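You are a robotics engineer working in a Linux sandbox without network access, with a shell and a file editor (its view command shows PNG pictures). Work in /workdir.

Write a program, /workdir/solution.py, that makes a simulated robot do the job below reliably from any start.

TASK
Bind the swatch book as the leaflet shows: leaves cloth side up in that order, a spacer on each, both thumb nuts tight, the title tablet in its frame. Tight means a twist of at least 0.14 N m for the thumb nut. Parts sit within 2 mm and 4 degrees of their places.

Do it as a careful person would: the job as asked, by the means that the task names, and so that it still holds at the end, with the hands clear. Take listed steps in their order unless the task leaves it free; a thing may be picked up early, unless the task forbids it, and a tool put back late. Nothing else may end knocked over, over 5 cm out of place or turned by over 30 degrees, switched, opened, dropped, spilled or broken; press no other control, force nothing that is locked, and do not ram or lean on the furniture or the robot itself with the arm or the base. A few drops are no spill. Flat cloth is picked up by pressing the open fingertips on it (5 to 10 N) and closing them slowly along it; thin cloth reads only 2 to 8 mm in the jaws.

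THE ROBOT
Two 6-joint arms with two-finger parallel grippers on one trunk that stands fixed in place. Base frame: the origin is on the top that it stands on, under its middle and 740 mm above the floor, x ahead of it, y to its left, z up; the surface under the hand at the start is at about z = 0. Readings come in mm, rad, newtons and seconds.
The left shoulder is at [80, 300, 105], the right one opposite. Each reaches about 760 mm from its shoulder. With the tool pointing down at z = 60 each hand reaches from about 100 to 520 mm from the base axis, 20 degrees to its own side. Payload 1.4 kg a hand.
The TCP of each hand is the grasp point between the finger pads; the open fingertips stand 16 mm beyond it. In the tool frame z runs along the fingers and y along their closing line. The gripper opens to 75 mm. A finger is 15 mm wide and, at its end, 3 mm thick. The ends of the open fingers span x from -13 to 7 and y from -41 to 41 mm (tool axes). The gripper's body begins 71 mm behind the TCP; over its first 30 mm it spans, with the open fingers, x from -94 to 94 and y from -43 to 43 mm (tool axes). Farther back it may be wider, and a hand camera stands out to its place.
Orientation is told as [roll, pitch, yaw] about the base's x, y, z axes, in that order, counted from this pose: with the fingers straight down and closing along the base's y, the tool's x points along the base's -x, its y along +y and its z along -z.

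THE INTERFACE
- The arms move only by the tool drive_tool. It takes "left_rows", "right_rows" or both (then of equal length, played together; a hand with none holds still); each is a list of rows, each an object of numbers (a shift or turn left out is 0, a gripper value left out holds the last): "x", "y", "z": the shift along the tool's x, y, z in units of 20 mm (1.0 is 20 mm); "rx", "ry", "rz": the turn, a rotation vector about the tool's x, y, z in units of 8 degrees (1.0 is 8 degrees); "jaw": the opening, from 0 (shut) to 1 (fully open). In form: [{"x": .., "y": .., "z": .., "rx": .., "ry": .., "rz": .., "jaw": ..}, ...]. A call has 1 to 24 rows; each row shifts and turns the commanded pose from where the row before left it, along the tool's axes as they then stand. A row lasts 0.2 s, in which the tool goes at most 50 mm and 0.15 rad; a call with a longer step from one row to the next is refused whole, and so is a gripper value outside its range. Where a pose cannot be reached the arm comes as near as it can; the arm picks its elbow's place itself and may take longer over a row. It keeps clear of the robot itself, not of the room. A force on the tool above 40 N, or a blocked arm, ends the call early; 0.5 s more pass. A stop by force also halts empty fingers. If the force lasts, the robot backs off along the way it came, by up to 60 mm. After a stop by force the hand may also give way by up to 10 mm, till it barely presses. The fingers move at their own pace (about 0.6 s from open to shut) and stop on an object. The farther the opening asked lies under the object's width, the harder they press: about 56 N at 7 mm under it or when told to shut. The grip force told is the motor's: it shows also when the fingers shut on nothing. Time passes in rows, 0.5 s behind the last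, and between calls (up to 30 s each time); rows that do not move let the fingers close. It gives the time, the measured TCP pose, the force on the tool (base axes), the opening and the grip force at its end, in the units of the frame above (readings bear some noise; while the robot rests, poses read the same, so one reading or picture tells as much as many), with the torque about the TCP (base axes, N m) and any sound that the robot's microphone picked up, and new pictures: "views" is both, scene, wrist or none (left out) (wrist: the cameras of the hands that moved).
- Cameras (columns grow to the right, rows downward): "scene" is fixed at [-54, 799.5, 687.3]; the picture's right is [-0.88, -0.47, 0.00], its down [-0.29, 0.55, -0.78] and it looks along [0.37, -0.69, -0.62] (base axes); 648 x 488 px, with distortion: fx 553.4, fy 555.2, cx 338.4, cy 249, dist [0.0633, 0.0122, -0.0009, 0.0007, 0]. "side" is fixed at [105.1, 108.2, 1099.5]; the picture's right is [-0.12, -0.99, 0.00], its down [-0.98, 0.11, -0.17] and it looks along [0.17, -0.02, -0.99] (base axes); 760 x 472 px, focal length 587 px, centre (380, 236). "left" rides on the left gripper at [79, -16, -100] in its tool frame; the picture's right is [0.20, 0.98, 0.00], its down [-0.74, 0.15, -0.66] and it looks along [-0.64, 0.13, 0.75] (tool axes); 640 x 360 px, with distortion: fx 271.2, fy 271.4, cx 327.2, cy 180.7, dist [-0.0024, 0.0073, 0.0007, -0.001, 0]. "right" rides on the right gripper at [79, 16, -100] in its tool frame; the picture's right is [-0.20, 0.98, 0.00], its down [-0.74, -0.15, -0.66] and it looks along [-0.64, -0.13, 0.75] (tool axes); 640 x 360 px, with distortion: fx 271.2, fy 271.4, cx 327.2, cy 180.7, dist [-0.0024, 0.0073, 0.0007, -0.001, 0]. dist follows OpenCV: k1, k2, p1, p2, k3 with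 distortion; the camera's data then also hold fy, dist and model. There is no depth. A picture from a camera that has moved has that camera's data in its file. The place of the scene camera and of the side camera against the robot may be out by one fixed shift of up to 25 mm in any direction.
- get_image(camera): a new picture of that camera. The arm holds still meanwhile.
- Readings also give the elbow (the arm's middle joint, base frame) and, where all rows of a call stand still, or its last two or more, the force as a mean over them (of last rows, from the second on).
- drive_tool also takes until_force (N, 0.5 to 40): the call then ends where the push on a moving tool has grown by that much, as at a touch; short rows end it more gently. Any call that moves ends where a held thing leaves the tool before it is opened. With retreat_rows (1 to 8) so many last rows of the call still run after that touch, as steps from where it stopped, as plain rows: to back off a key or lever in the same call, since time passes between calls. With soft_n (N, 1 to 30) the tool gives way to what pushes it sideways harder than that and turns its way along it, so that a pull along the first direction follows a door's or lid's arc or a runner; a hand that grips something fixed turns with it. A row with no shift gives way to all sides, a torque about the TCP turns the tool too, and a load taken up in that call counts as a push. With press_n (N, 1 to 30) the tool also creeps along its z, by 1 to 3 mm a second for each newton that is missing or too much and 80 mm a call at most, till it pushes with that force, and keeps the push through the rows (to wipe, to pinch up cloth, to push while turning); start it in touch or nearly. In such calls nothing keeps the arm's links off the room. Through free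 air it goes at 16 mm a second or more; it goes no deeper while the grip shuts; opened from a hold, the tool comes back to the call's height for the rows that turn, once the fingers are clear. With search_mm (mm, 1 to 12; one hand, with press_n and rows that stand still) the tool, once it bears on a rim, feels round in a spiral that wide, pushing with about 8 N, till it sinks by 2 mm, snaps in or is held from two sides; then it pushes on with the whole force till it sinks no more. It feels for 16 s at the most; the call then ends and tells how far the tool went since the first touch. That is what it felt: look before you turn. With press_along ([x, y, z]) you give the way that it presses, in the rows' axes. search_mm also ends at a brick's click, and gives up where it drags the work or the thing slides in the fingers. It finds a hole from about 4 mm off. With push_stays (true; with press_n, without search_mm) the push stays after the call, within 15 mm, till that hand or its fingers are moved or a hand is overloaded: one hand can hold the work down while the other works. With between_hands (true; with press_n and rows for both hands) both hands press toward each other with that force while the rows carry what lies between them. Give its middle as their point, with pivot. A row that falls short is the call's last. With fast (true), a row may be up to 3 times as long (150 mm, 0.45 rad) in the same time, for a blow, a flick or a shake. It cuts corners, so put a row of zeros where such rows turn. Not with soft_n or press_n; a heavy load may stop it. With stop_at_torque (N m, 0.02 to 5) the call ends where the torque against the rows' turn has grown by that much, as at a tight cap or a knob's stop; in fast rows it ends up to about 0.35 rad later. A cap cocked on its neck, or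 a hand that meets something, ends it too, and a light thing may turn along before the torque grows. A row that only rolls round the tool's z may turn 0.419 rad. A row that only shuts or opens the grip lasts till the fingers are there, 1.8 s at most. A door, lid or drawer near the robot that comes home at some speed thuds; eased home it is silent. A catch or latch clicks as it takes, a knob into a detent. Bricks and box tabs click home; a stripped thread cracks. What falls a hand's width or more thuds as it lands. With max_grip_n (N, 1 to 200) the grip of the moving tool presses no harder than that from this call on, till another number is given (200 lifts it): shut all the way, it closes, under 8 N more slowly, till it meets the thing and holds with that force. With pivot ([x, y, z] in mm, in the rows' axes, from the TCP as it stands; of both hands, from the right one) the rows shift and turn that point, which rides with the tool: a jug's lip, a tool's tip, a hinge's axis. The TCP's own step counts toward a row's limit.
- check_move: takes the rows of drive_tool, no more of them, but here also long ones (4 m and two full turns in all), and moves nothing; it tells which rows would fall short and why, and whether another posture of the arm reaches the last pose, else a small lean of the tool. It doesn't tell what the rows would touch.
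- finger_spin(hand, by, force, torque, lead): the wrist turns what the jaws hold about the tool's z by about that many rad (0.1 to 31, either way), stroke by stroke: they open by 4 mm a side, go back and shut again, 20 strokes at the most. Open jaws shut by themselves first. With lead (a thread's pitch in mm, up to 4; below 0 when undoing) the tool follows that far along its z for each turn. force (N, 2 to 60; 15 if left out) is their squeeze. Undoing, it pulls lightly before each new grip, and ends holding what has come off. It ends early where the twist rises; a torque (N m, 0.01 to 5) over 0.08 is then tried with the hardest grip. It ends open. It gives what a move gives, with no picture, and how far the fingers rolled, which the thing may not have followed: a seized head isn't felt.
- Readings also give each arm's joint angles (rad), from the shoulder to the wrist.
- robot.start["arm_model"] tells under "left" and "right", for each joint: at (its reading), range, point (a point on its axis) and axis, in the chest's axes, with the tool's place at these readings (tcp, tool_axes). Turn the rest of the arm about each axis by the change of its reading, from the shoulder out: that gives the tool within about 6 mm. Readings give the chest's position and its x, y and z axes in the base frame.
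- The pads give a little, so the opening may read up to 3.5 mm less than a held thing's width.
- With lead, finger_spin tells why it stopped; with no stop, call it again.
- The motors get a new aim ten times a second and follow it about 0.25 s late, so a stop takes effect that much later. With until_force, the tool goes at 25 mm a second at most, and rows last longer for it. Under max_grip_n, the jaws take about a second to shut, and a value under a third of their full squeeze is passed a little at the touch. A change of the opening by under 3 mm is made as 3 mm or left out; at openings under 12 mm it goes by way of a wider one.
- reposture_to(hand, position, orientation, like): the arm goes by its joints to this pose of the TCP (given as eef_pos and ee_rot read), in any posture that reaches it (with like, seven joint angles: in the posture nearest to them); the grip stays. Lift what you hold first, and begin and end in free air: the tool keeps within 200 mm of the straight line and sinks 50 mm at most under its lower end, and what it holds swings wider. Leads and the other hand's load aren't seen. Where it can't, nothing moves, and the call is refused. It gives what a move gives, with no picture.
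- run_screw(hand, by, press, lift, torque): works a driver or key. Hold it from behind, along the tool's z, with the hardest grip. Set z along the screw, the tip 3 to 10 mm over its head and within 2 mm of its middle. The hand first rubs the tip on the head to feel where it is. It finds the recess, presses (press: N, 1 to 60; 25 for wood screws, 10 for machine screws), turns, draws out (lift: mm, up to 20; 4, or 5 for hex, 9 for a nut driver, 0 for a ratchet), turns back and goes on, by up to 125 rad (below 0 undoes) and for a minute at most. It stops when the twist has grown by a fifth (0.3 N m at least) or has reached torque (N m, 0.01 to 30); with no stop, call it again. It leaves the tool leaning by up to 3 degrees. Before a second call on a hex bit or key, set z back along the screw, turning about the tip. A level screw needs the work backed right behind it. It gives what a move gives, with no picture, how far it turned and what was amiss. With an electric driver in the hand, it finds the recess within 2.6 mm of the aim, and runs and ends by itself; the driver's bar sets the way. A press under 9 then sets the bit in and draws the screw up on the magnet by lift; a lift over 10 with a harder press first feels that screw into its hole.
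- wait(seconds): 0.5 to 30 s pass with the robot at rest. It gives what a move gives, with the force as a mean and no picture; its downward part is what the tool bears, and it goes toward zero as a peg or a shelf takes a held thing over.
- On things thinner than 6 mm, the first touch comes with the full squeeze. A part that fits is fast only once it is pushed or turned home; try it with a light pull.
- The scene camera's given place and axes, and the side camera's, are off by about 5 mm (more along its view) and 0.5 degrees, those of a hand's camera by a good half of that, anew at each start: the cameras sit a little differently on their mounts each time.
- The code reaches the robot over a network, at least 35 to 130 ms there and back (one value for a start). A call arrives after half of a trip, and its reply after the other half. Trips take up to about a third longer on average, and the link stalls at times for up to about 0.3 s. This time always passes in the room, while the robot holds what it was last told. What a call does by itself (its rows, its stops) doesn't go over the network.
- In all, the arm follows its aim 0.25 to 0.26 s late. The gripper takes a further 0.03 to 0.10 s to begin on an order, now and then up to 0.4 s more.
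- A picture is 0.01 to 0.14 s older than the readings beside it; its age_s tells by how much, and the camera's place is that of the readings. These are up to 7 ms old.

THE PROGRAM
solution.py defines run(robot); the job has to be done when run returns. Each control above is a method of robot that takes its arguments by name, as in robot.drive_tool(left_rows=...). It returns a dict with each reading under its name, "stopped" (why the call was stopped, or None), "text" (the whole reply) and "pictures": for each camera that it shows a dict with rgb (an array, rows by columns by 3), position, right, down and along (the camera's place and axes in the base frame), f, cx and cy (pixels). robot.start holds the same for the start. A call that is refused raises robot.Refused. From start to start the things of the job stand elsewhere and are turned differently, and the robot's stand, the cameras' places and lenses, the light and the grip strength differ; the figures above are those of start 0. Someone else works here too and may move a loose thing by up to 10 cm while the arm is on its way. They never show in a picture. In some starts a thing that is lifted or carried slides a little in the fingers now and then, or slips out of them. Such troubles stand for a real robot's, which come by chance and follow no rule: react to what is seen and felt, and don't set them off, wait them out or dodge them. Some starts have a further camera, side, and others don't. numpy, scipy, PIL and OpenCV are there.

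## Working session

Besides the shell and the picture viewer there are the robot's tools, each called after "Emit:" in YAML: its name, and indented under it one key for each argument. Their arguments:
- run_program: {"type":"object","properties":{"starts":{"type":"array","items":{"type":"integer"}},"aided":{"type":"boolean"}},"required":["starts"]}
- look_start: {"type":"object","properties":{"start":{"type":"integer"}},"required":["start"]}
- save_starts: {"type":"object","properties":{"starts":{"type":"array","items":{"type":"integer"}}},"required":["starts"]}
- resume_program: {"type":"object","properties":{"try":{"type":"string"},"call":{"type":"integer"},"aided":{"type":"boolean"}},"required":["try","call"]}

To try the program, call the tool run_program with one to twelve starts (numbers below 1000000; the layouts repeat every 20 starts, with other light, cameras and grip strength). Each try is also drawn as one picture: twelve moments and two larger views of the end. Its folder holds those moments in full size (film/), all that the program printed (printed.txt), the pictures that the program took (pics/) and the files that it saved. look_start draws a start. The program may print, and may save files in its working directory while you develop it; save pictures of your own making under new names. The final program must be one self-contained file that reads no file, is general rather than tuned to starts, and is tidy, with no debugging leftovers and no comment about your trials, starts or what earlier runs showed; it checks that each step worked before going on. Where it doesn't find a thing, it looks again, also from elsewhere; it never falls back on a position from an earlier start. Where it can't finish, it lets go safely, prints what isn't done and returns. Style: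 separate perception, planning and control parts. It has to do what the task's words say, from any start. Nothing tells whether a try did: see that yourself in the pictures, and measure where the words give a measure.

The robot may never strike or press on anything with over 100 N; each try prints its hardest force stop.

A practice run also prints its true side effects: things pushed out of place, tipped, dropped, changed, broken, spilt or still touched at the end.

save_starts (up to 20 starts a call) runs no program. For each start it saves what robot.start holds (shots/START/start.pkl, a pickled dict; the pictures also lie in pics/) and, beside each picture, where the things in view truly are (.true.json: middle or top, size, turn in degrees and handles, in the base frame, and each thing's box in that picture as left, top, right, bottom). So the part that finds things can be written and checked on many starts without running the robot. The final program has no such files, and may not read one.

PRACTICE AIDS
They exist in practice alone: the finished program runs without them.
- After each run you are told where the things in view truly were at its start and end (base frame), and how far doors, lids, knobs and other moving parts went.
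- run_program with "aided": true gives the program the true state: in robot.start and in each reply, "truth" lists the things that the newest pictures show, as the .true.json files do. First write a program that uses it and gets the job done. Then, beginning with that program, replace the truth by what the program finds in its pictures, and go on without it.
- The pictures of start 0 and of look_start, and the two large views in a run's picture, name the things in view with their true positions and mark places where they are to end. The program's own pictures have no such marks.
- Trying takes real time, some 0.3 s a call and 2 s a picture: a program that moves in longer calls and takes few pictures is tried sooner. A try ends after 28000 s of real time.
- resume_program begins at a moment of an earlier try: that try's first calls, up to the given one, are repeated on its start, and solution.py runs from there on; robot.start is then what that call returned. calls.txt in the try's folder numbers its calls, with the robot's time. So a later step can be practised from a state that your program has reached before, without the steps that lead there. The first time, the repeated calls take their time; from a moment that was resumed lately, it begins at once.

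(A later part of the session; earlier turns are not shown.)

View /workdir/v/scene0.png

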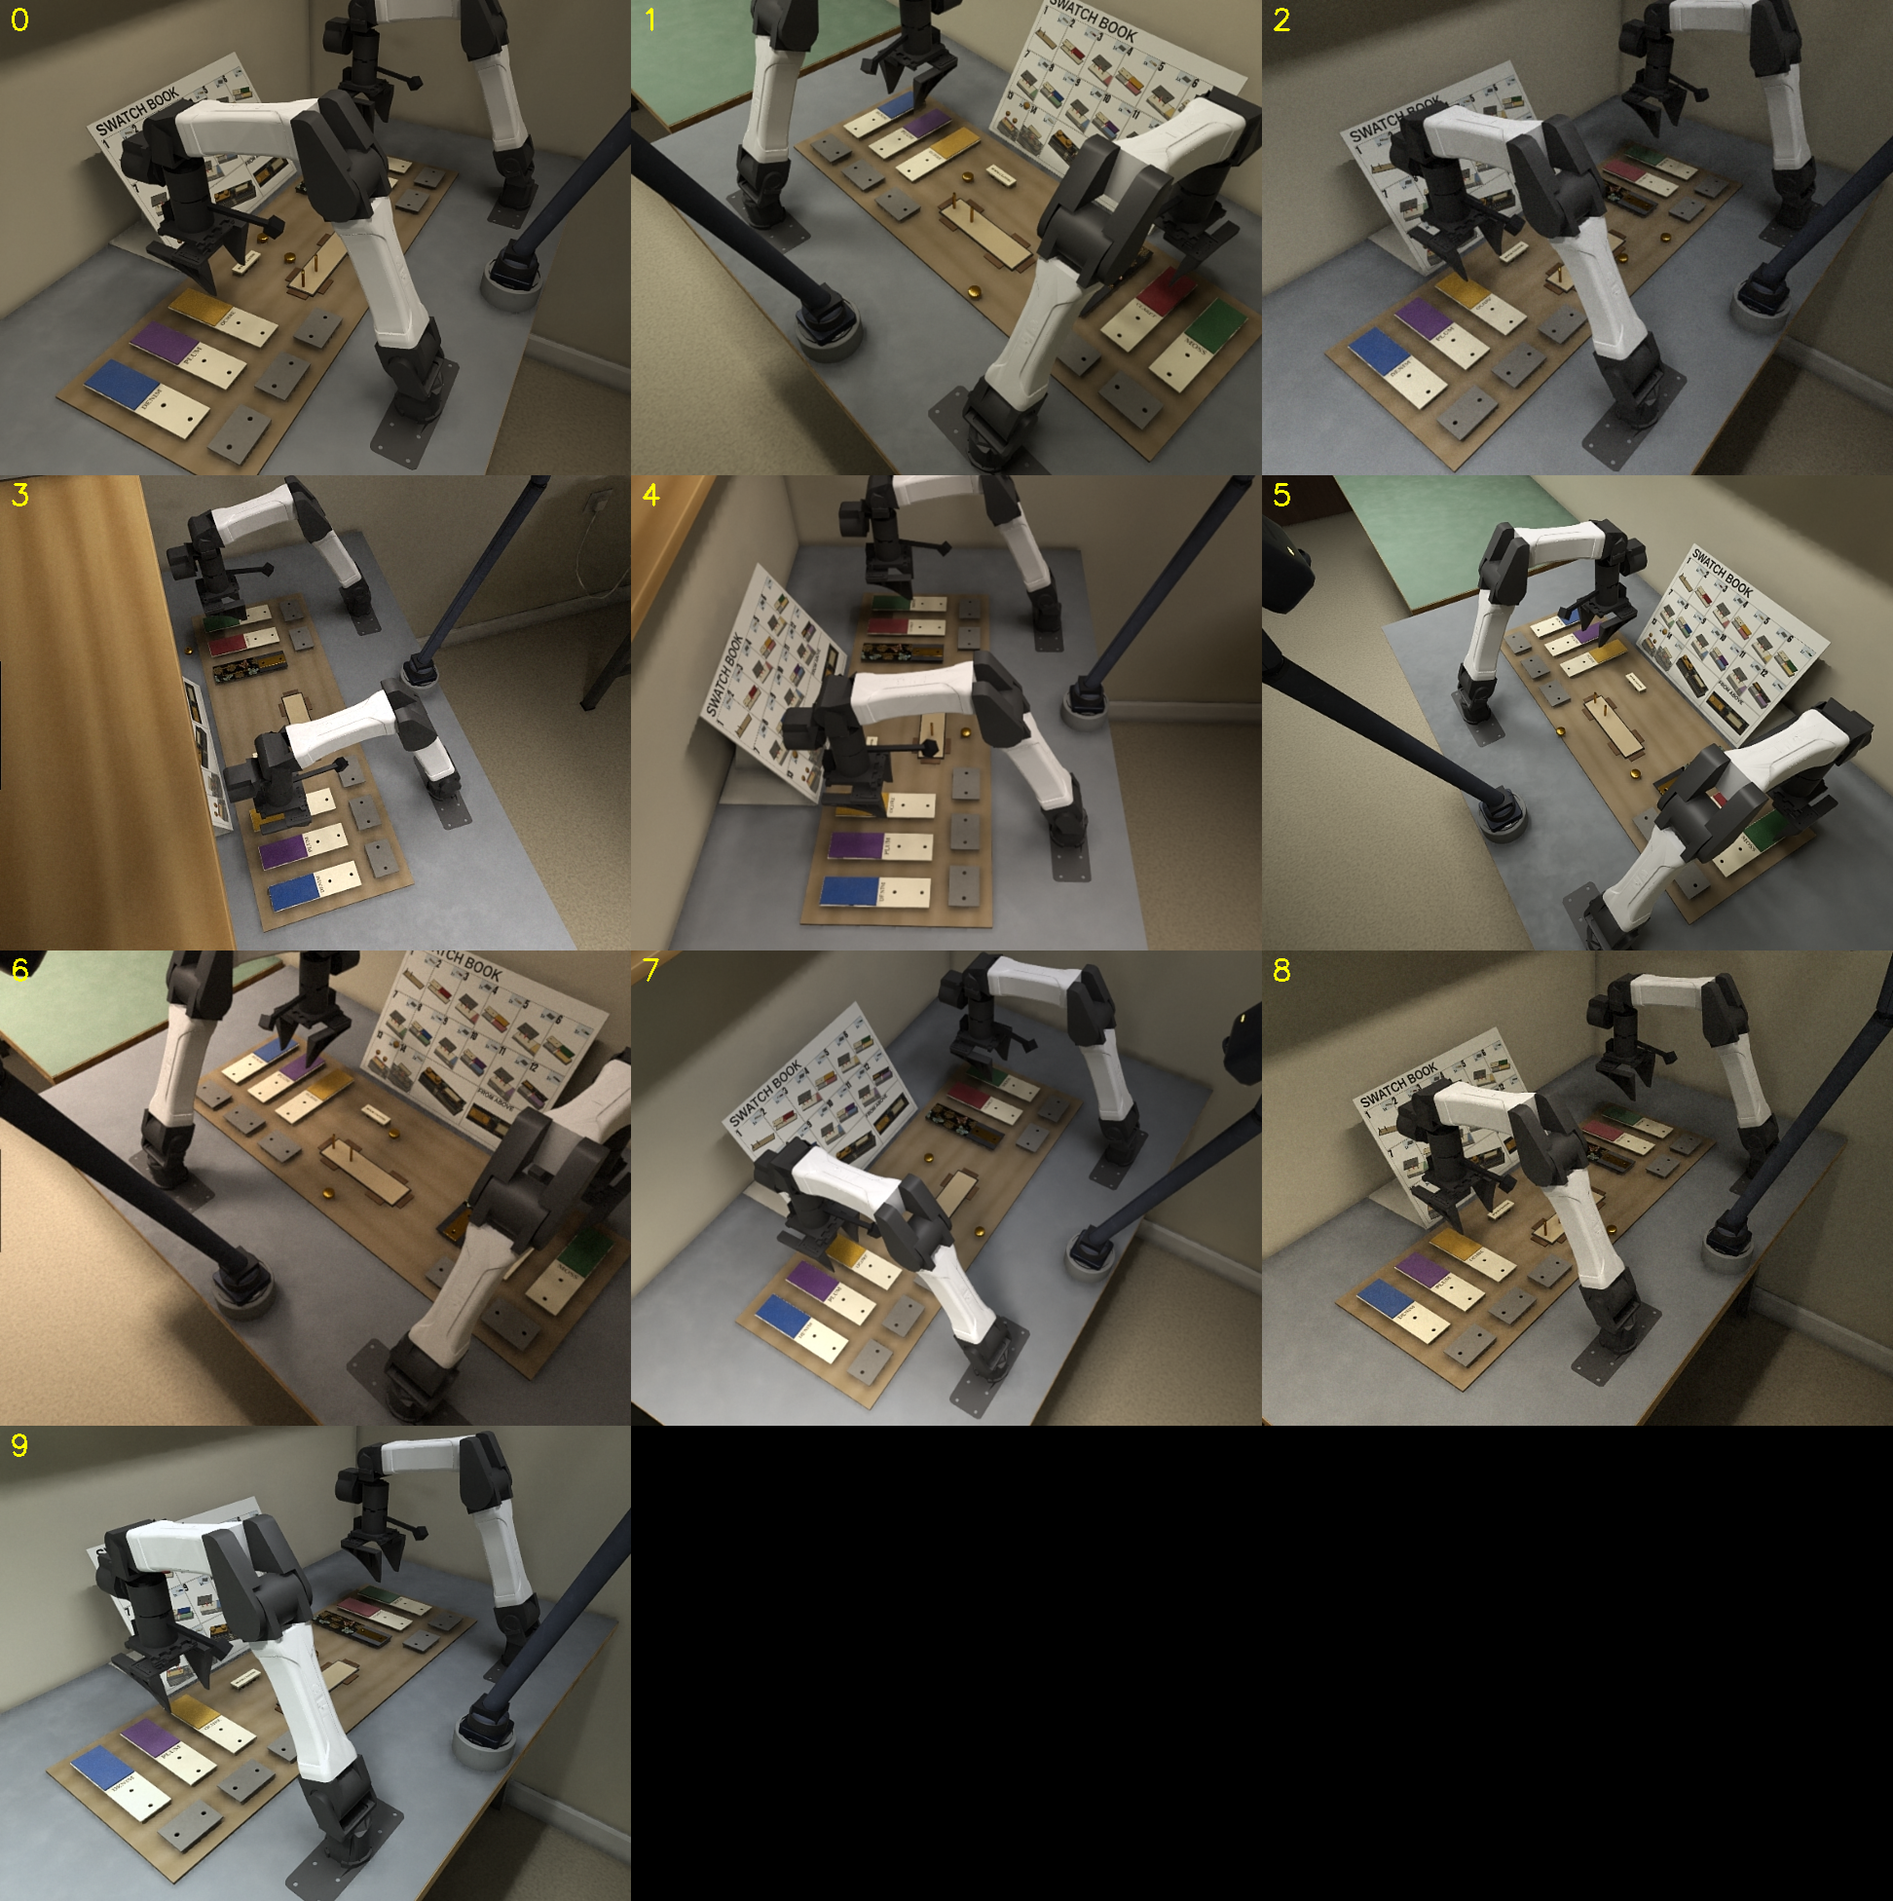

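View /workdir/v/side1.png

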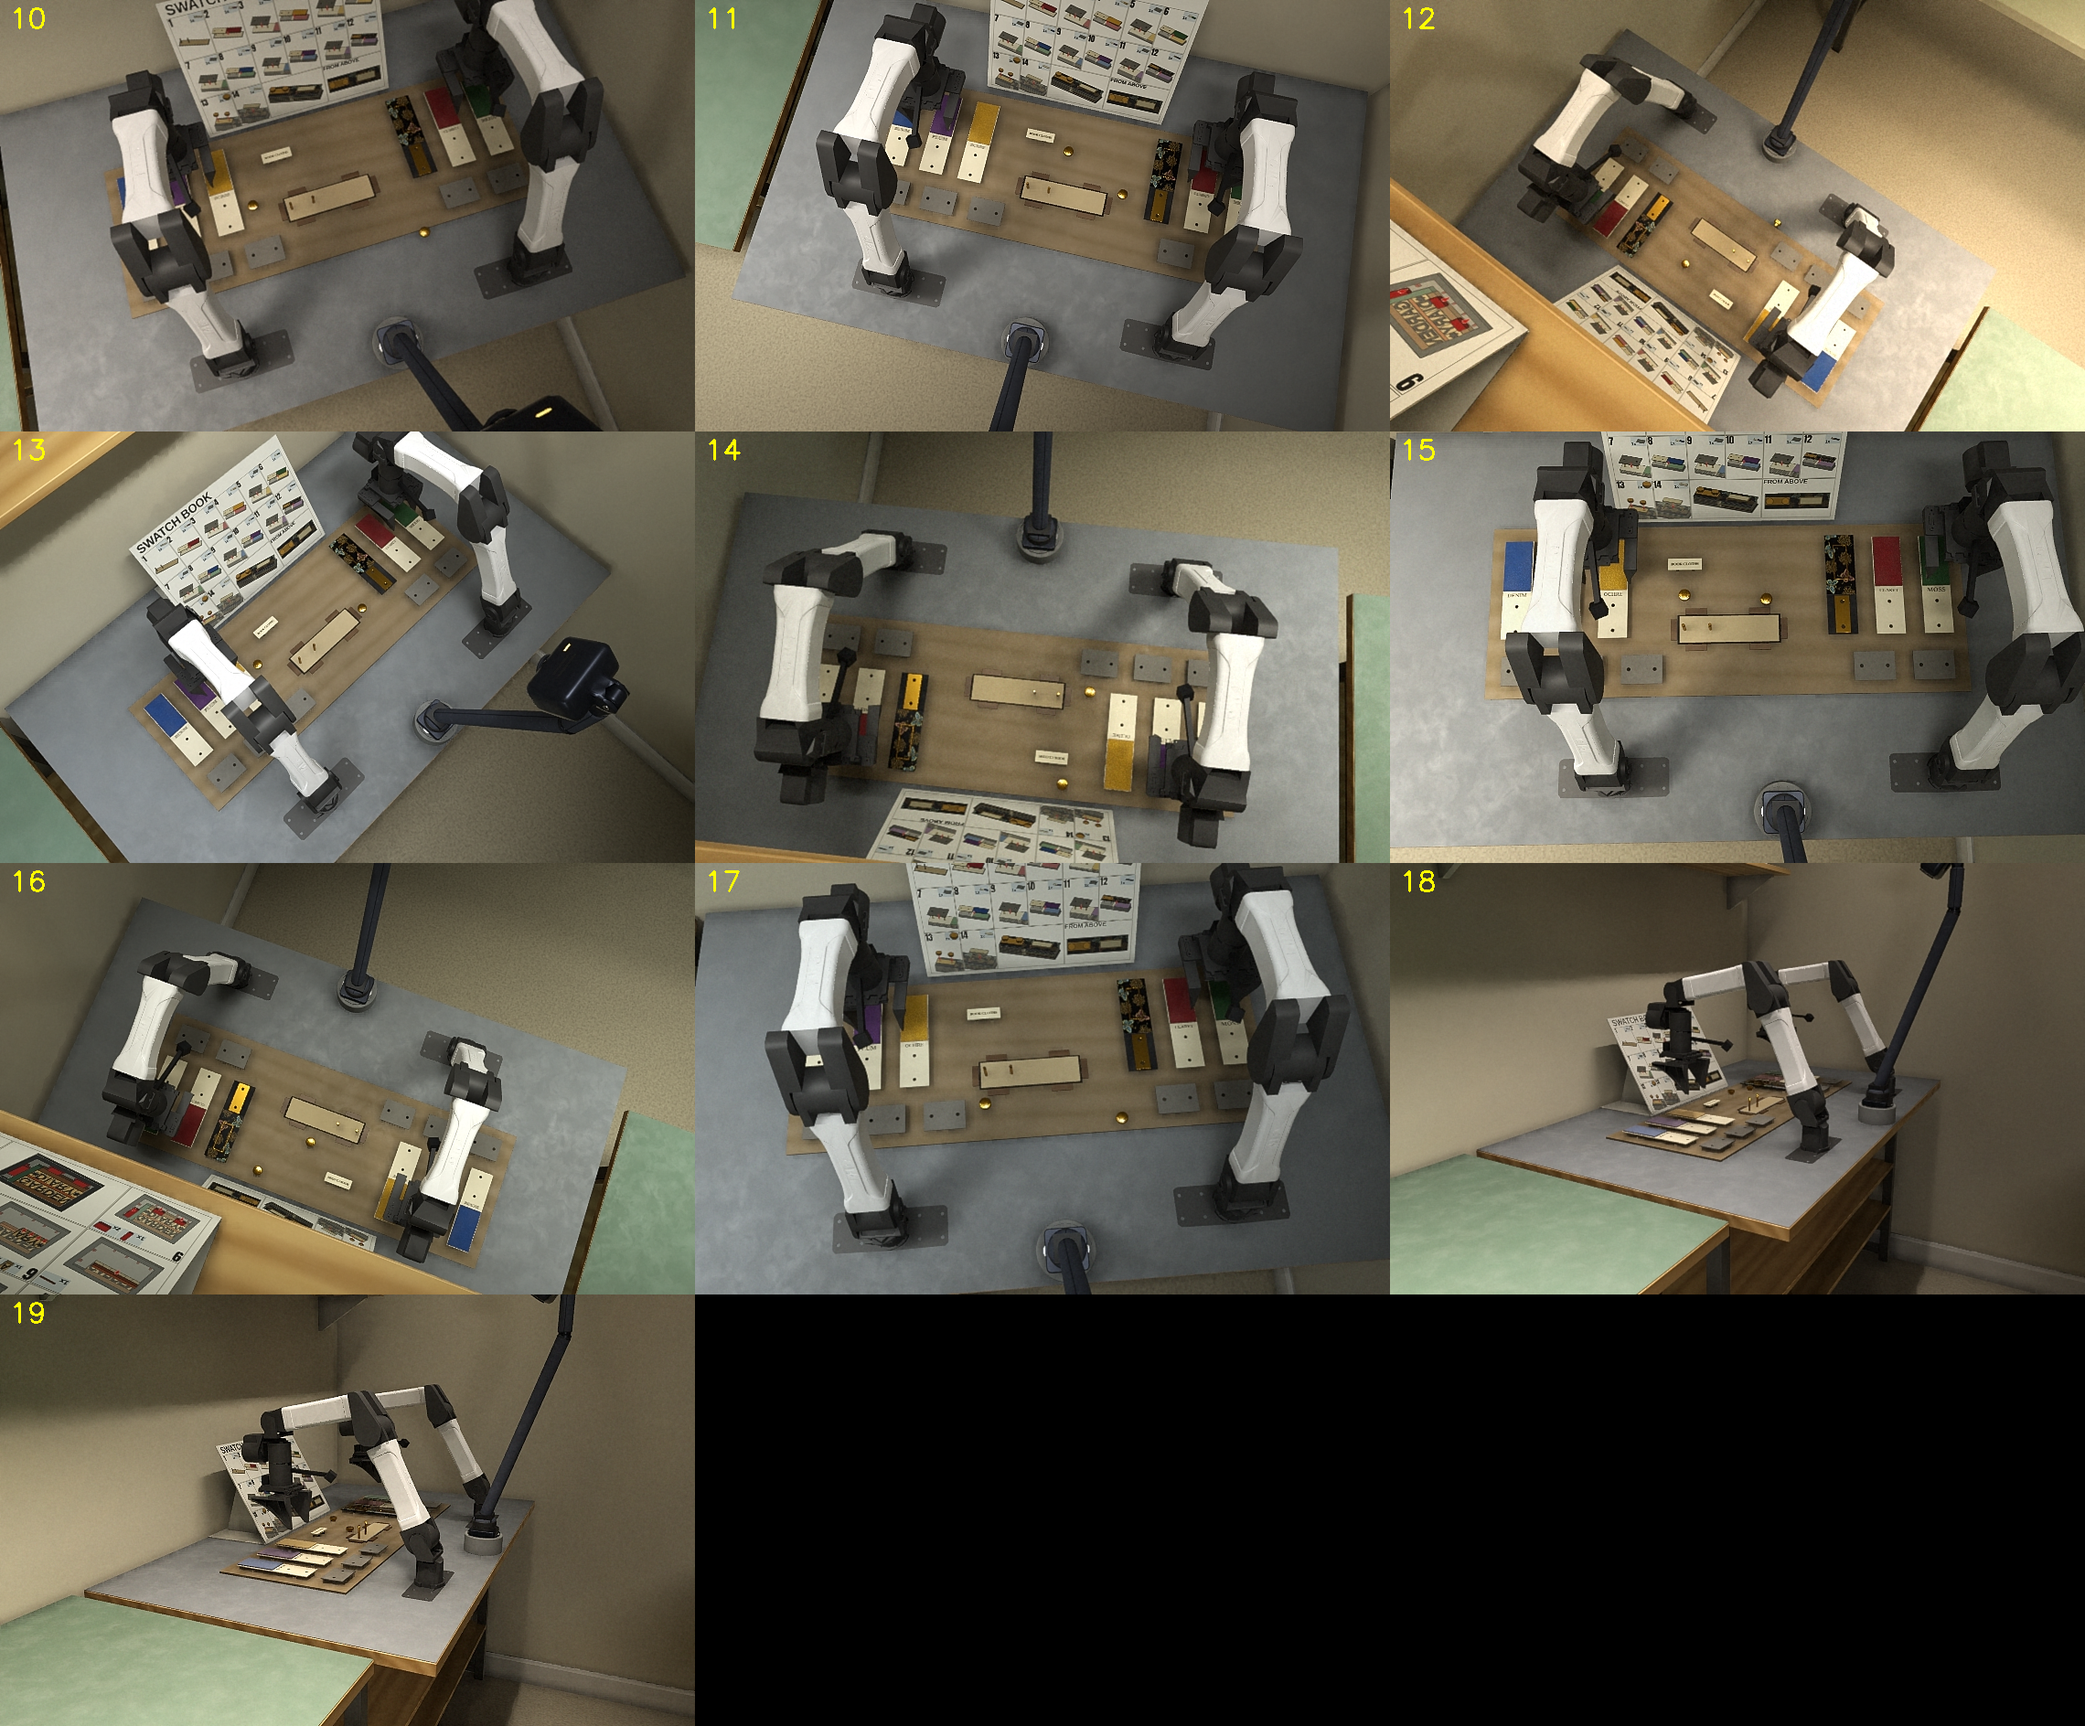

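```bash
cd /workdir; mkdir -p dev; cat > dev/base.py <<'E'
import numpy as np, pickle, cv2
from scipy.spatial.transform import Rotation as Rot
DOWN=np.diag([-1.,1.,-1.])
def R_of(rpy): return Rot.from_euler('xyz',rpy).as_matrix()@DOWN
def rpy_of(R): return Rot.from_matrix(R@DOWN.T).as_euler('xyz')
LOG=[]
class Arm:
    def __init__(s,robot,side):
        s.robot=robot; s.side=side; s.r=robot.start
    def pose(s): return np.array(s.r[s.side+'_eef_pos']),R_of(s.r[s.side+'_ee_rot'])
    def rows(s,p0,R0,p1,R1,step=30,rstep=0.12):
        rv=Rot.from_matrix(R0.T@R1).as_rotvec()
        n=int(max(1,np.ceil(np.linalg.norm(p1-p0)/step),np.ceil(np.linalg.norm(rv)/rstep)))
        rows=[];R=R0
        for i in range(n):
            d=R.T@(p1-p0)/n/20; w=np.degrees(rv/n)/8
            rows.append(dict(x=d[0],y=d[1],z=d[2],rx=w[0],ry=w[1],rz=w[2]))
            R=R@Rot.from_rotvec(rv/n).as_matrix()
        return [{k:float(v) for k,v in r.items()} for r in rows]
    def drive(s,rows,**kw):
        s.r=s.robot.drive_tool(**{s.side+'_rows':rows},**kw); return s.r
    def go(s,p,rpy,step=30,**kw):
        p0,R0=s.pose()
        rows=s.rows(p0,R0,np.array(p,float),R_of(rpy),step)
        while rows:
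            s.drive(rows[:24],**kw); rows=rows[24:]
        s.show('go %s %s'%(np.round(p,1),np.round(rpy,3)))
    def show(s,tag=''):
        r=s.r;k=s.side
        print(tag,'| t',r['t'],r[k+'_eef_pos'],r[k+'_ee_rot'],'F',r[k+'_contact_force'],'T',r[k+'_ft_torque'],'w',r[k+'_gripper_width'],r[k+'_grasp_force'],'q',r[k+'_joint angles'],r['stopped'])
    def snap(s,name,cam=None):
        r=s.robot.get_image(camera=cam or s.side)
        LOG.append((name,r,s.r)); return r
def dump(): pickle.dump(LOG,open('log.pkl','wb'))
E
cat dev/base.py > solution.py; cat >> solution.py <<'E'
def run(robot):
    L=Arm(robot,'left')
    L.drive([dict(z=-1.0)]); L.show('up20')
    L.drive([dict(z=0)]); L.show('zero')
    L.drive([dict(z=0)]); L.show('zero')
    L.drive([dict(z=0)]); L.show('zero')
    print(L.r['text'])
    L.go([380,120,200],[0,-0.5,-0.3]); r=L.snap('leaflet'); print(r['text']); print(r.keys())
    L.go([430,100,250],[0,-0.4,-0.3]); L.snap('leaflet')
    L.go([430,100,150],[0,-0.4,-0.3]); L.snap('leaflet')
    L.go([370,110,120],[0,0,0]); L.snap('a')
    L.go([370,150,70],[0,0,0]); L.snap('a')
    L.go([330,100,90],[0,0,-1.57]); L.snap('a')
    L.go([330,100,60],[0,0,-1.57]); L.snap('a')
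    L.go([400,305,90],[0,0,0]); L.snap('a')
    L.go([400,305,45],[0,0,0]); L.snap('a')
    L.go([255,250,90],[0,0,-1.57]); L.snap('a')
    L.go([255,250,45],[0,0,-1.57]); L.snap('a')
    L.go([300,300,120],[0,0,0]); L.snap('a')
    R=Arm(robot,'right'); R.r=L.r
    R.go([430,-125,80],[0,0,0]); R.snap('a')
    R.go([490,-125,80],[0,0,0]); R.snap('a')
    R.go([330,50,90],[0,0,-1.57]); R.snap('a')
    R.snap('a','side')
    dump()
E
```

```text
(no output)
```

Emit:
run_program:
  starts: [0]
  aided: true

```text
start 0: the program ran to its end; ended at 36 s after 35 calls; force stops 0; side effects: none; picture: runs/003_start0/film.png
truly, at the start (base frame, mm): red swatch leaf middle [410.0, -215.0, 17.0], turned 0.0 degrees; card spacer middle [255.0, 470.0, 16.0], turned -90.0 degrees; yellow swatch leaf middle [410.0, 305.0, 17.0], turned 0.0 degrees; card spacer middle [255.0, 360.0, 16.0], turned -90.0 degrees; green swatch leaf middle [410.0, -305.0, 17.0], turned 0.0 degrees; card spacer middle [255.0, 250.0, 16.0], turned -90.0 degrees; blue swatch leaf middle [410.0, 485.0, 17.0], turned 0.0 degrees; card spacer middle [255.0, -180.0, 16.0], turned -90.0 degrees; purple swatch leaf middle [410.0, 395.0, 17.0], turned 0.0 degrees; card spacer middle [255.0, -290.0, 16.0], turned -90.0 degrees; front cover middle [412.0, -125.0, 18.0], turned 0.0 degrees; title tablet middle [455.0, 170.0, 17.0], turned -90.0 degrees; thumb nut middle [472.0, 90.0, 13.0], turned 7.0 degrees; thumb nut middle [391.0, 118.0, 13.0], turned 172.0 degrees; binding board middle [370.0, 90.0, 7.0], turned -90.0 degrees; back cover middle [330.0, 88.0, 28.0], turned -90.0 degrees
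truly, at the end (base frame, mm): red swatch leaf middle [410.0, -215.0, 17.0], turned 0.0 degrees; card spacer middle [255.0, 470.0, 16.0], turned -90.0 degrees; yellow swatch leaf middle [410.0, 305.0, 17.0], turned 0.0 degrees; card spacer middle [255.0, 360.0, 16.0], turned -90.0 degrees; green swatch leaf middle [410.0, -305.0, 17.0], turned 0.0 degrees; card spacer middle [255.0, 250.0, 16.0], turned -90.0 degrees; blue swatch leaf middle [410.0, 485.0, 17.0], turned 0.0 degrees; card spacer middle [255.0, -180.0, 16.0], turned -90.0 degrees; purple swatch leaf middle [410.0, 395.0, 17.0], turned 0.0 degrees; card spacer middle [255.0, -290.0, 16.0], turned -90.0 degrees; front cover middle [412.0, -125.0, 18.0], turned 0.0 degrees; title tablet middle [455.0, 170.0, 17.0], turned -90.0 degrees; thumb nut middle [472.0, 90.0, 13.0], turned 7.0 degrees; thumb nut middle [391.0, 118.0, 13.0], turned 172.0 degrees; back cover middle [330.0, 88.0, 28.0], turned -90.0 degrees; binding board middle [370.0, 90.0, 7.0], turned -90.0 degrees
4] None
go [430 100 150] [ 0.  -0.4 -0.3] | t 8.2 [430.8, 98.9, 146.6] [0.007, -0.396, -0.302] F [1.7, -1.9, 4.3] T [0.09, 0.05, 0.04] w 75.0 0.0 q [0.511, 0.394, 0.0, 1.272, 1.089, 1.658, 0.194] None
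go [370 110 120] [0 0 0] | t 10.0 [369.4, 108.8, 124.4] [-0.005, -0.005, -0.01] F [6.9, -3.4, 2.4] T [0.07, 0.05, -0.03] w 75.0 0.0 q [0.496, 0.515, 0.0, 1.178, 1.442, 1.569, 0.485] None
go [370 150  70] [0 0 0] | t 11.3 [369.4, 150.5, 64.9] [0.007, 0.012, 0.011] F [4.7, -2.5, 1.7] T [0.01, 0.02, -0.02] w 75.0 0.0 q [0.4, 0.461, 0.0, 1.497, 1.197, 1.573, 0.41] None
go [330 100  90] [ 0.    0.   -1.57] | t 14.9 [329.6, 100.4, 92.0] [0.002, -0.004, -1.571] F [2.0, -1.1, 1.3] T [0.04, -0.02, 0.03] w 75.0 0.1 q [0.735, 0.353, 0.0, 1.539, 1.246, 1.571, -0.838] None
go [330 100  60] [ 0.    0.   -1.57] | t 16.0 [330.1, 100.1, 62.3] [0.008, -0.005, -1.572] F [-3.6, 4.2, -0.7] T [-0.04, 0.02, -0.02] w 75.0 0.1 q [0.735, 0.365, 0.0, 1.641, 1.126, 1.573, -0.838] None
go [400 305  90] [0 0 0] | t 19.5 [399.1, 304.2, 89.7] [0.007, 0.0, -0.007] F [-3.5, 0.5, -1.1] T [0.01, -0.04, -0.03] w 75.0 0.0 q [-0.007, 0.435, 0.0, 1.433, 1.272, 1.578, -0.014] None
go [400 305  45] [0 0 0] | t 20.7 [399.9, 304.7, 47.2] [0.002, 0.005, 0.0] F [6.1, 0.6, 1.2] T [-0.01, 0.05, -0.05] w 75.0 0.1 q [-0.01, 0.466, 0.0, 1.559, 1.121, 1.573, -0.012] None
go [255 250  90] [ 0.    0.   -1.57] | t 24.4 [257.3, 250.7, 87.6] [0.001, -0.005, -1.564] F [-0.1, 2.1, 1.2] T [-0.05, 0.07, -0.04] w 75.0 0.1 q [0.438, -0.197, 0.0, 2.15, 1.185, 1.566, -1.126] None
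go [255 250  45] [ 0.    0.   -1.57] | t 25.5 [254.1, 249.7, 47.0] [-0.002, -0.005, -1.569] F [3.5, -1.1, 1.8] T [0.07, 0.07, 0.02] w 75.0 0.0 q [0.449, -0.168, 0.0, 2.292, 1.016, 1.564, -1.122] None
go [300 300 120] [0 0 0] | t 29.1 [298.9, 299.8, 117.4] [0.005, 0.0, -0.007] F [-1.5, -0.6, -1.7] T [-0.01, -0.02, -0.02] w 75.0 0.0 q [0.005, 0.042, 0.0, 1.813, 1.286, 1.576, -0.002] None
go [ 430 -125   80] [0 0 0] | t 31.2 [429.4, -125.4, 80.5] [0.003, -0.002, 0.005] F [-7.7, -3.2, -2.5] T [0.0, -0.02, 0.06] w 75.0 0.0 q [0.4, 0.733, 0.0, 1.0, 1.407, 1.569, 0.393] None
go [ 490 -125   80] [0 0 0] | t 32.4 [457.6, -126.2, 79.8] [0.004, -0.003, -0.005] F [-3.6, -1.3, -1.9] T [-0.03, 0.03, 0.01] w 75.0 0.1 q [0.374, 0.899, 0.0, 0.709, 1.531, 1.569, 0.379] None
go [330  50  90] [ 0.    0.   -1.57] | t 35.5 [353.2, 20.1, 85.0] [-0.007, -0.004, -1.316] F [2.6, 2.1, 0.1] T [0.01, 0.01, 0.04] w 75.0 0.1 q [0.74, 0.565, 0.0, 1.255, 1.33, 1.571, 2.054] None
```

```bash
cd /workdir; ls runs/003_start0 runs/003_start0/pics; head -45 runs/003_start0/printed.txt; cat runs/003_start0/calls.txt | head -20
```

```text
runs/003_start0:
calls.txt
film
film.png
log.pkl
pics
printed.txt
solution.py

runs/003_start0/pics:
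000_left.json
000_left.png
000_right.json
000_right.png
000_scene.json
000_scene.png
000_side.json
000_side.png
007_left.json
007_left.png
009_left.json
009_left.png
011_left.json
011_left.png
013_left.json
013_left.png
016_left.json
016_left.png
018_left.json
018_left.png
020_left.json
020_left.png
023_left.json
023_left.png
025_left.json
025_left.png
027_left.json
027_left.png
030_left.json
030_left.png
032_left.json
032_left.png
035_right.json
035_right.png
037_right.json
037_right.png
039_right.json
039_right.png
040_side.json
040_side.png
up20 | t 0.8 [394.0, 297.9, 134.4] [-0.003, 0.032, 0.002] F [-5.5, -0.4, -3.8] T [0.02, -0.04, 0.0] w 75.0 0.1 q [0.003, 0.452, 0.0, 1.236, 1.485, 1.567, 0.005] None
zero | t 1.6 [393.9, 297.6, 134.7] [-0.003, 0.032, 0.0] F [-2.5, -0.9, -1.5] T [-0.01, -0.02, 0.03] w 75.0 0.1 q [0.005, 0.452, 0.0, 1.236, 1.485, 1.567, 0.005] None
zero | t 2.4 [393.9, 297.6, 134.7] [-0.003, 0.032, 0.0] F [-2.2, 0.4, -2.2] T [-0.05, -0.05, 0.03] w 75.0 0.0 q [0.005, 0.452, 0.0, 1.236, 1.485, 1.567, 0.005] None
zero | t 3.2 [393.9, 297.6, 134.7] [-0.003, 0.032, 0.0] F [-2.5, 0.4, -1.5] T [0.02, -0.01, 0.01] w 75.0 0.1 q [0.005, 0.452, 0.0, 1.236, 1.485, 1.567, 0.005] None
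t: 3.2
left_eef_pos: [393.9, 297.6, 134.7]
left_ee_rot: [-0.003, 0.032, 0.0]
left_contact_force: [-2.5, 0.4, -1.5]
left_mean force: [-2.63, -0.37, -1.45]
left_ft_torque: [0.02, -0.01, 0.01]
left_gripper_width: 75.0
left_grasp_force: 0.1
left_joint angles: [0.005, 0.452, 0.0, 1.236, 1.485, 1.567, 0.005]
left_elbow: [195.0, 299.0, 343.0]
right_eef_pos: [397.1, -297.4, 120.6]
right_ee_rot: [-0.002, 0.032, 0.004]
right_contact_force: [-0.8, 0.3, 0.6]
right_mean force: [0.01, -0.06, 0.35]
right_ft_torque: [-0.01, 0.04, 0.02]
right_gripper_width: 75.0
right_grasp_force: 0.1
right_joint angles: [0.007, 0.461, 0.0, 1.281, 1.433, 1.573, 0.005]
right_elbow: [197.1, -298.9, 341.9]
left joints allow a turn about the tool's z of: [2.094, -2.094]
chest position: [-0.1, -0.1, 105.0]
chest axes: [[1.0, 0.0, 0.0], [0.0, 1.0, 0.0], [0.0, 0.0, 1.0]]
go [380 120 200] [ 0.  -0.5 -0.3] | t 5.2 [381.2, 119.5, 197.9] [-0.002, -0.492, -0.3] F [-3.2, 2.2, -3.3] T [-0.04, 0.01, -0.09] w 75.0 0.0 q [0.536, 0.12, 0.0, 1.435, 1.107, 1.681, 0.209] None
taken
dict_keys(['stopped', 'text', 'taken', 'truth', 'pictures'])
go [430 100 250] [ 0.  -0.4 -0.3] | t 6.7 [421.4, 104.7, 245.3] [-0.002, -0.428, -0.296] F [-7.3, 4.3, -8.0] T [0.01, -0.08, 0.01] w 75.0 0.0 q [0.51, 0.499, 0.0, 0.696, 1.527, 1.656, 0.194] None
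go [430 100 150] [ 0.  -0.4 -0.3] | t 8.2 [430.8, 98.9, 146.6] [0.007, -0.396, -0.302] F [1.7, -1.9, 4.3] T [0.09, 0.05, 0.04] w 75.0 0.0 q [0.511, 0.394, 0.0, 1.272, 1.089, 1.658, 0.194] None
go [370 110 120] [0 0 0] | t 10.0 [369.4, 108.8, 124.4] [-0.005, -0.005, -0.01] F [6.9, -3.4, 2.4] T [0.07, 0.05, -0.03] w 75.0 0.0 q [0.496, 0.515, 0.0, 1.178, 1.442, 1.569, 0.485] None
go [370 150  70] [0 0 0] | t 11.3 [369.4, 150.5, 64.9] [0.007, 0.012, 0.011] F [4.7, -2.5, 1.7] T [0.01, 0.02, -0.02] w 75.0 0.0 q [0.4, 0.461, 0.0, 1.497, 1.197, 1.573, 0.41] None
go [330 100  90] [ 0.    0.   -1.57] | t 14.9 [329.6, 100.4, 92.0] [0.002, -0.004, -1.571] F [2.0, -1.1, 1.3] T [0.04, -0.02, 0.03] w 75.0 0.1 q [0.735, 0.353, 0.0, 1.539, 1.246, 1.571, -0.838] None
go [330 100  60] [ 0.    0.   -1.57] | t 16.0 [330.1, 100.1, 62.3] [0.008, -0.005, -1.572] F [-3.6, 4.2, -0.7] T [-0.04, 0.02, -0.02] w 75.0 0.1 q [0.735, 0.365, 0.0, 1.641, 1.126, 1.573, -0.838] None
go [400 305  90] [0 0 0] | t 19.5 [399.1, 304.2, 89.7] [0.007, 0.0, -0.007] F [-3.5, 0.5, -1.1] T [0.01, -0.04, -0.03] w 75.0 0.0 q [-0.007, 0.435, 0.0, 1.433, 1.272, 1.578, -0.014] None
go [400 305  45] [0 0 0] | t 20.7 [399.9, 304.7, 47.2] [0.002, 0.005, 0.0] F [6.1, 0.6, 1.2] T [-0.01, 0.05, -0.05] w 75.0 0.1 q [-0.01, 0.466, 0.0, 1.559, 1.121, 1.573, -0.012] None
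go [255 250  90] [ 0.    0.   -1.57] | t 24.4 [257.3, 250.7, 87.6] [0.001, -0.005, -1.564] F [-0.1, 2.1, 1.2] T [-0.05, 0.07, -0.04] w 75.0 0.1 q [0.438, -0.197, 0.0, 2.15, 1.185, 1.566, -1.126] None
go [255 250  45] [ 0.    0.   -1.57] | t 25.5 [254.1, 249.7, 47.0] [-0.002, -0.005, -1.569] F [3.5, -1.1, 1.8] T [0.07, 0.07, 0.02] w 75.0 0.0 q [0.449, -0.168, 0.0, 2.292, 1.016, 1.564, -1.122] None
go [300 300 120] [0 0 0] | t 29.1 [298.9, 299.8, 117.4] [0.005, 0.0, -0.007] F [-1.5, -0.6, -1.7] T [-0.01, -0.02, -0.02] w 75.0 0.0 q [0.005, 0.042, 0.0, 1.813, 1.286, 1.576, -0.002] None
go [ 430 -125   80] [0 0 0] | t 31.2 [429.4, -125.4, 80.5] [0.003, -0.002, 0.005] F [-7.7, -3.2, -2.5] T [0.0, -0.02, 0.06] w 75.0 0.0 q [0.4, 0.733, 0.0, 1.0, 1.407, 1.569, 0.393] None
go [ 490 -125   80] [0 0 0] | t 32.4 [457.6, -126.2, 79.8] [0.004, -0.003, -0.005] F [-3.6, -1.3, -1.9] T [-0.03, 0.03, 0.01] w 75.0 0.1 q [0.374, 0.899, 0.0, 0.709, 1.531, 1.569, 0.379] None
go [330  50  90] [ 0.    0.   -1.57] | t 35.5 [353.2, 20.1, 85.0] [-0.007, -0.004, -1.316] F [2.6, 2.1, 0.1] T [0.01, 0.01, 0.04] w 75.0 0.1 q [0.74, 0.565, 0.0, 1.255, 1.33, 1.571, 2.054] None
1 0.8 s drive_tool
2 1.6 s drive_tool
3 2.4 s drive_tool
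4 3.2 s drive_tool
5 5.2 s drive_tool
6 5.5 s get_image
7 6.7 s drive_tool
8 6.8 s get_image
9 8.2 s drive_tool
10 8.3 s get_image
11 10.0 s drive_tool
12 10.1 s get_image
13 11.3 s drive_tool
14 11.4 s get_image
15 14.9 s drive_tool
16 15.0 s get_image
17 16.0 s drive_tool
18 16.1 s get_image
19 19.5 s drive_tool
20 19.6 s get_image
```

```bash
cd /workdir; cat > dev/grid.py <<'E'
import sys,cv2,numpy as np
def grid(ims,cols,out,scale=1,labels=None):
    ims=[cv2.resize(i,None,fx=scale,fy=scale,interpolation=cv2.INTER_CUBIC if scale>1 else cv2.INTER_AREA) if scale!=1 else i.copy() for i in ims]
    h=max(i.shape[0] for i in ims);w=max(i.shape[1] for i in ims)
    rows=(len(ims)+cols-1)//cols
    g=np.zeros((rows*h,cols*w,3),np.uint8)
    for k,i in enumerate(ims):
        if i.ndim==2: i=cv2.cvtColor(i,cv2.COLOR_GRAY2BGR)
        if labels: cv2.putText(i,str(labels[k]),(5,18),0,0.55,(0,255,255),1)
        g[k//cols*h:k//cols*h+i.shape[0],k%cols*w:k%cols*w+i.shape[1]]=i
    cv2.imwrite(out,g)
if __name__=='__main__':
    out,cols,scale=sys.argv[1],int(sys.argv[2]),float(sys.argv[3])
    fs=sys.argv[4:]
    grid([cv2.imread(f) for f in fs],cols,out,scale,[f.split('/')[-1][:-4] for f in fs])
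E
python3 - <<'E'
import cv2,sys
sys.path.insert(0,'dev')
from grid import grid
ims=[cv2.imread(f'runs/003_start0/pics/{n:03d}_left.png')[::-1,::-1].copy() for n in (7,9,11)]
grid(ims,1,'v/a.png',1.7)
E
P=runs/003_start0/pics; python3 dev/grid.py v/b.png 3 1 $P/01[368]_left.png $P/02*_left.png $P/03*_left.png $P/03*_right.png
```

```text
(no output)
```

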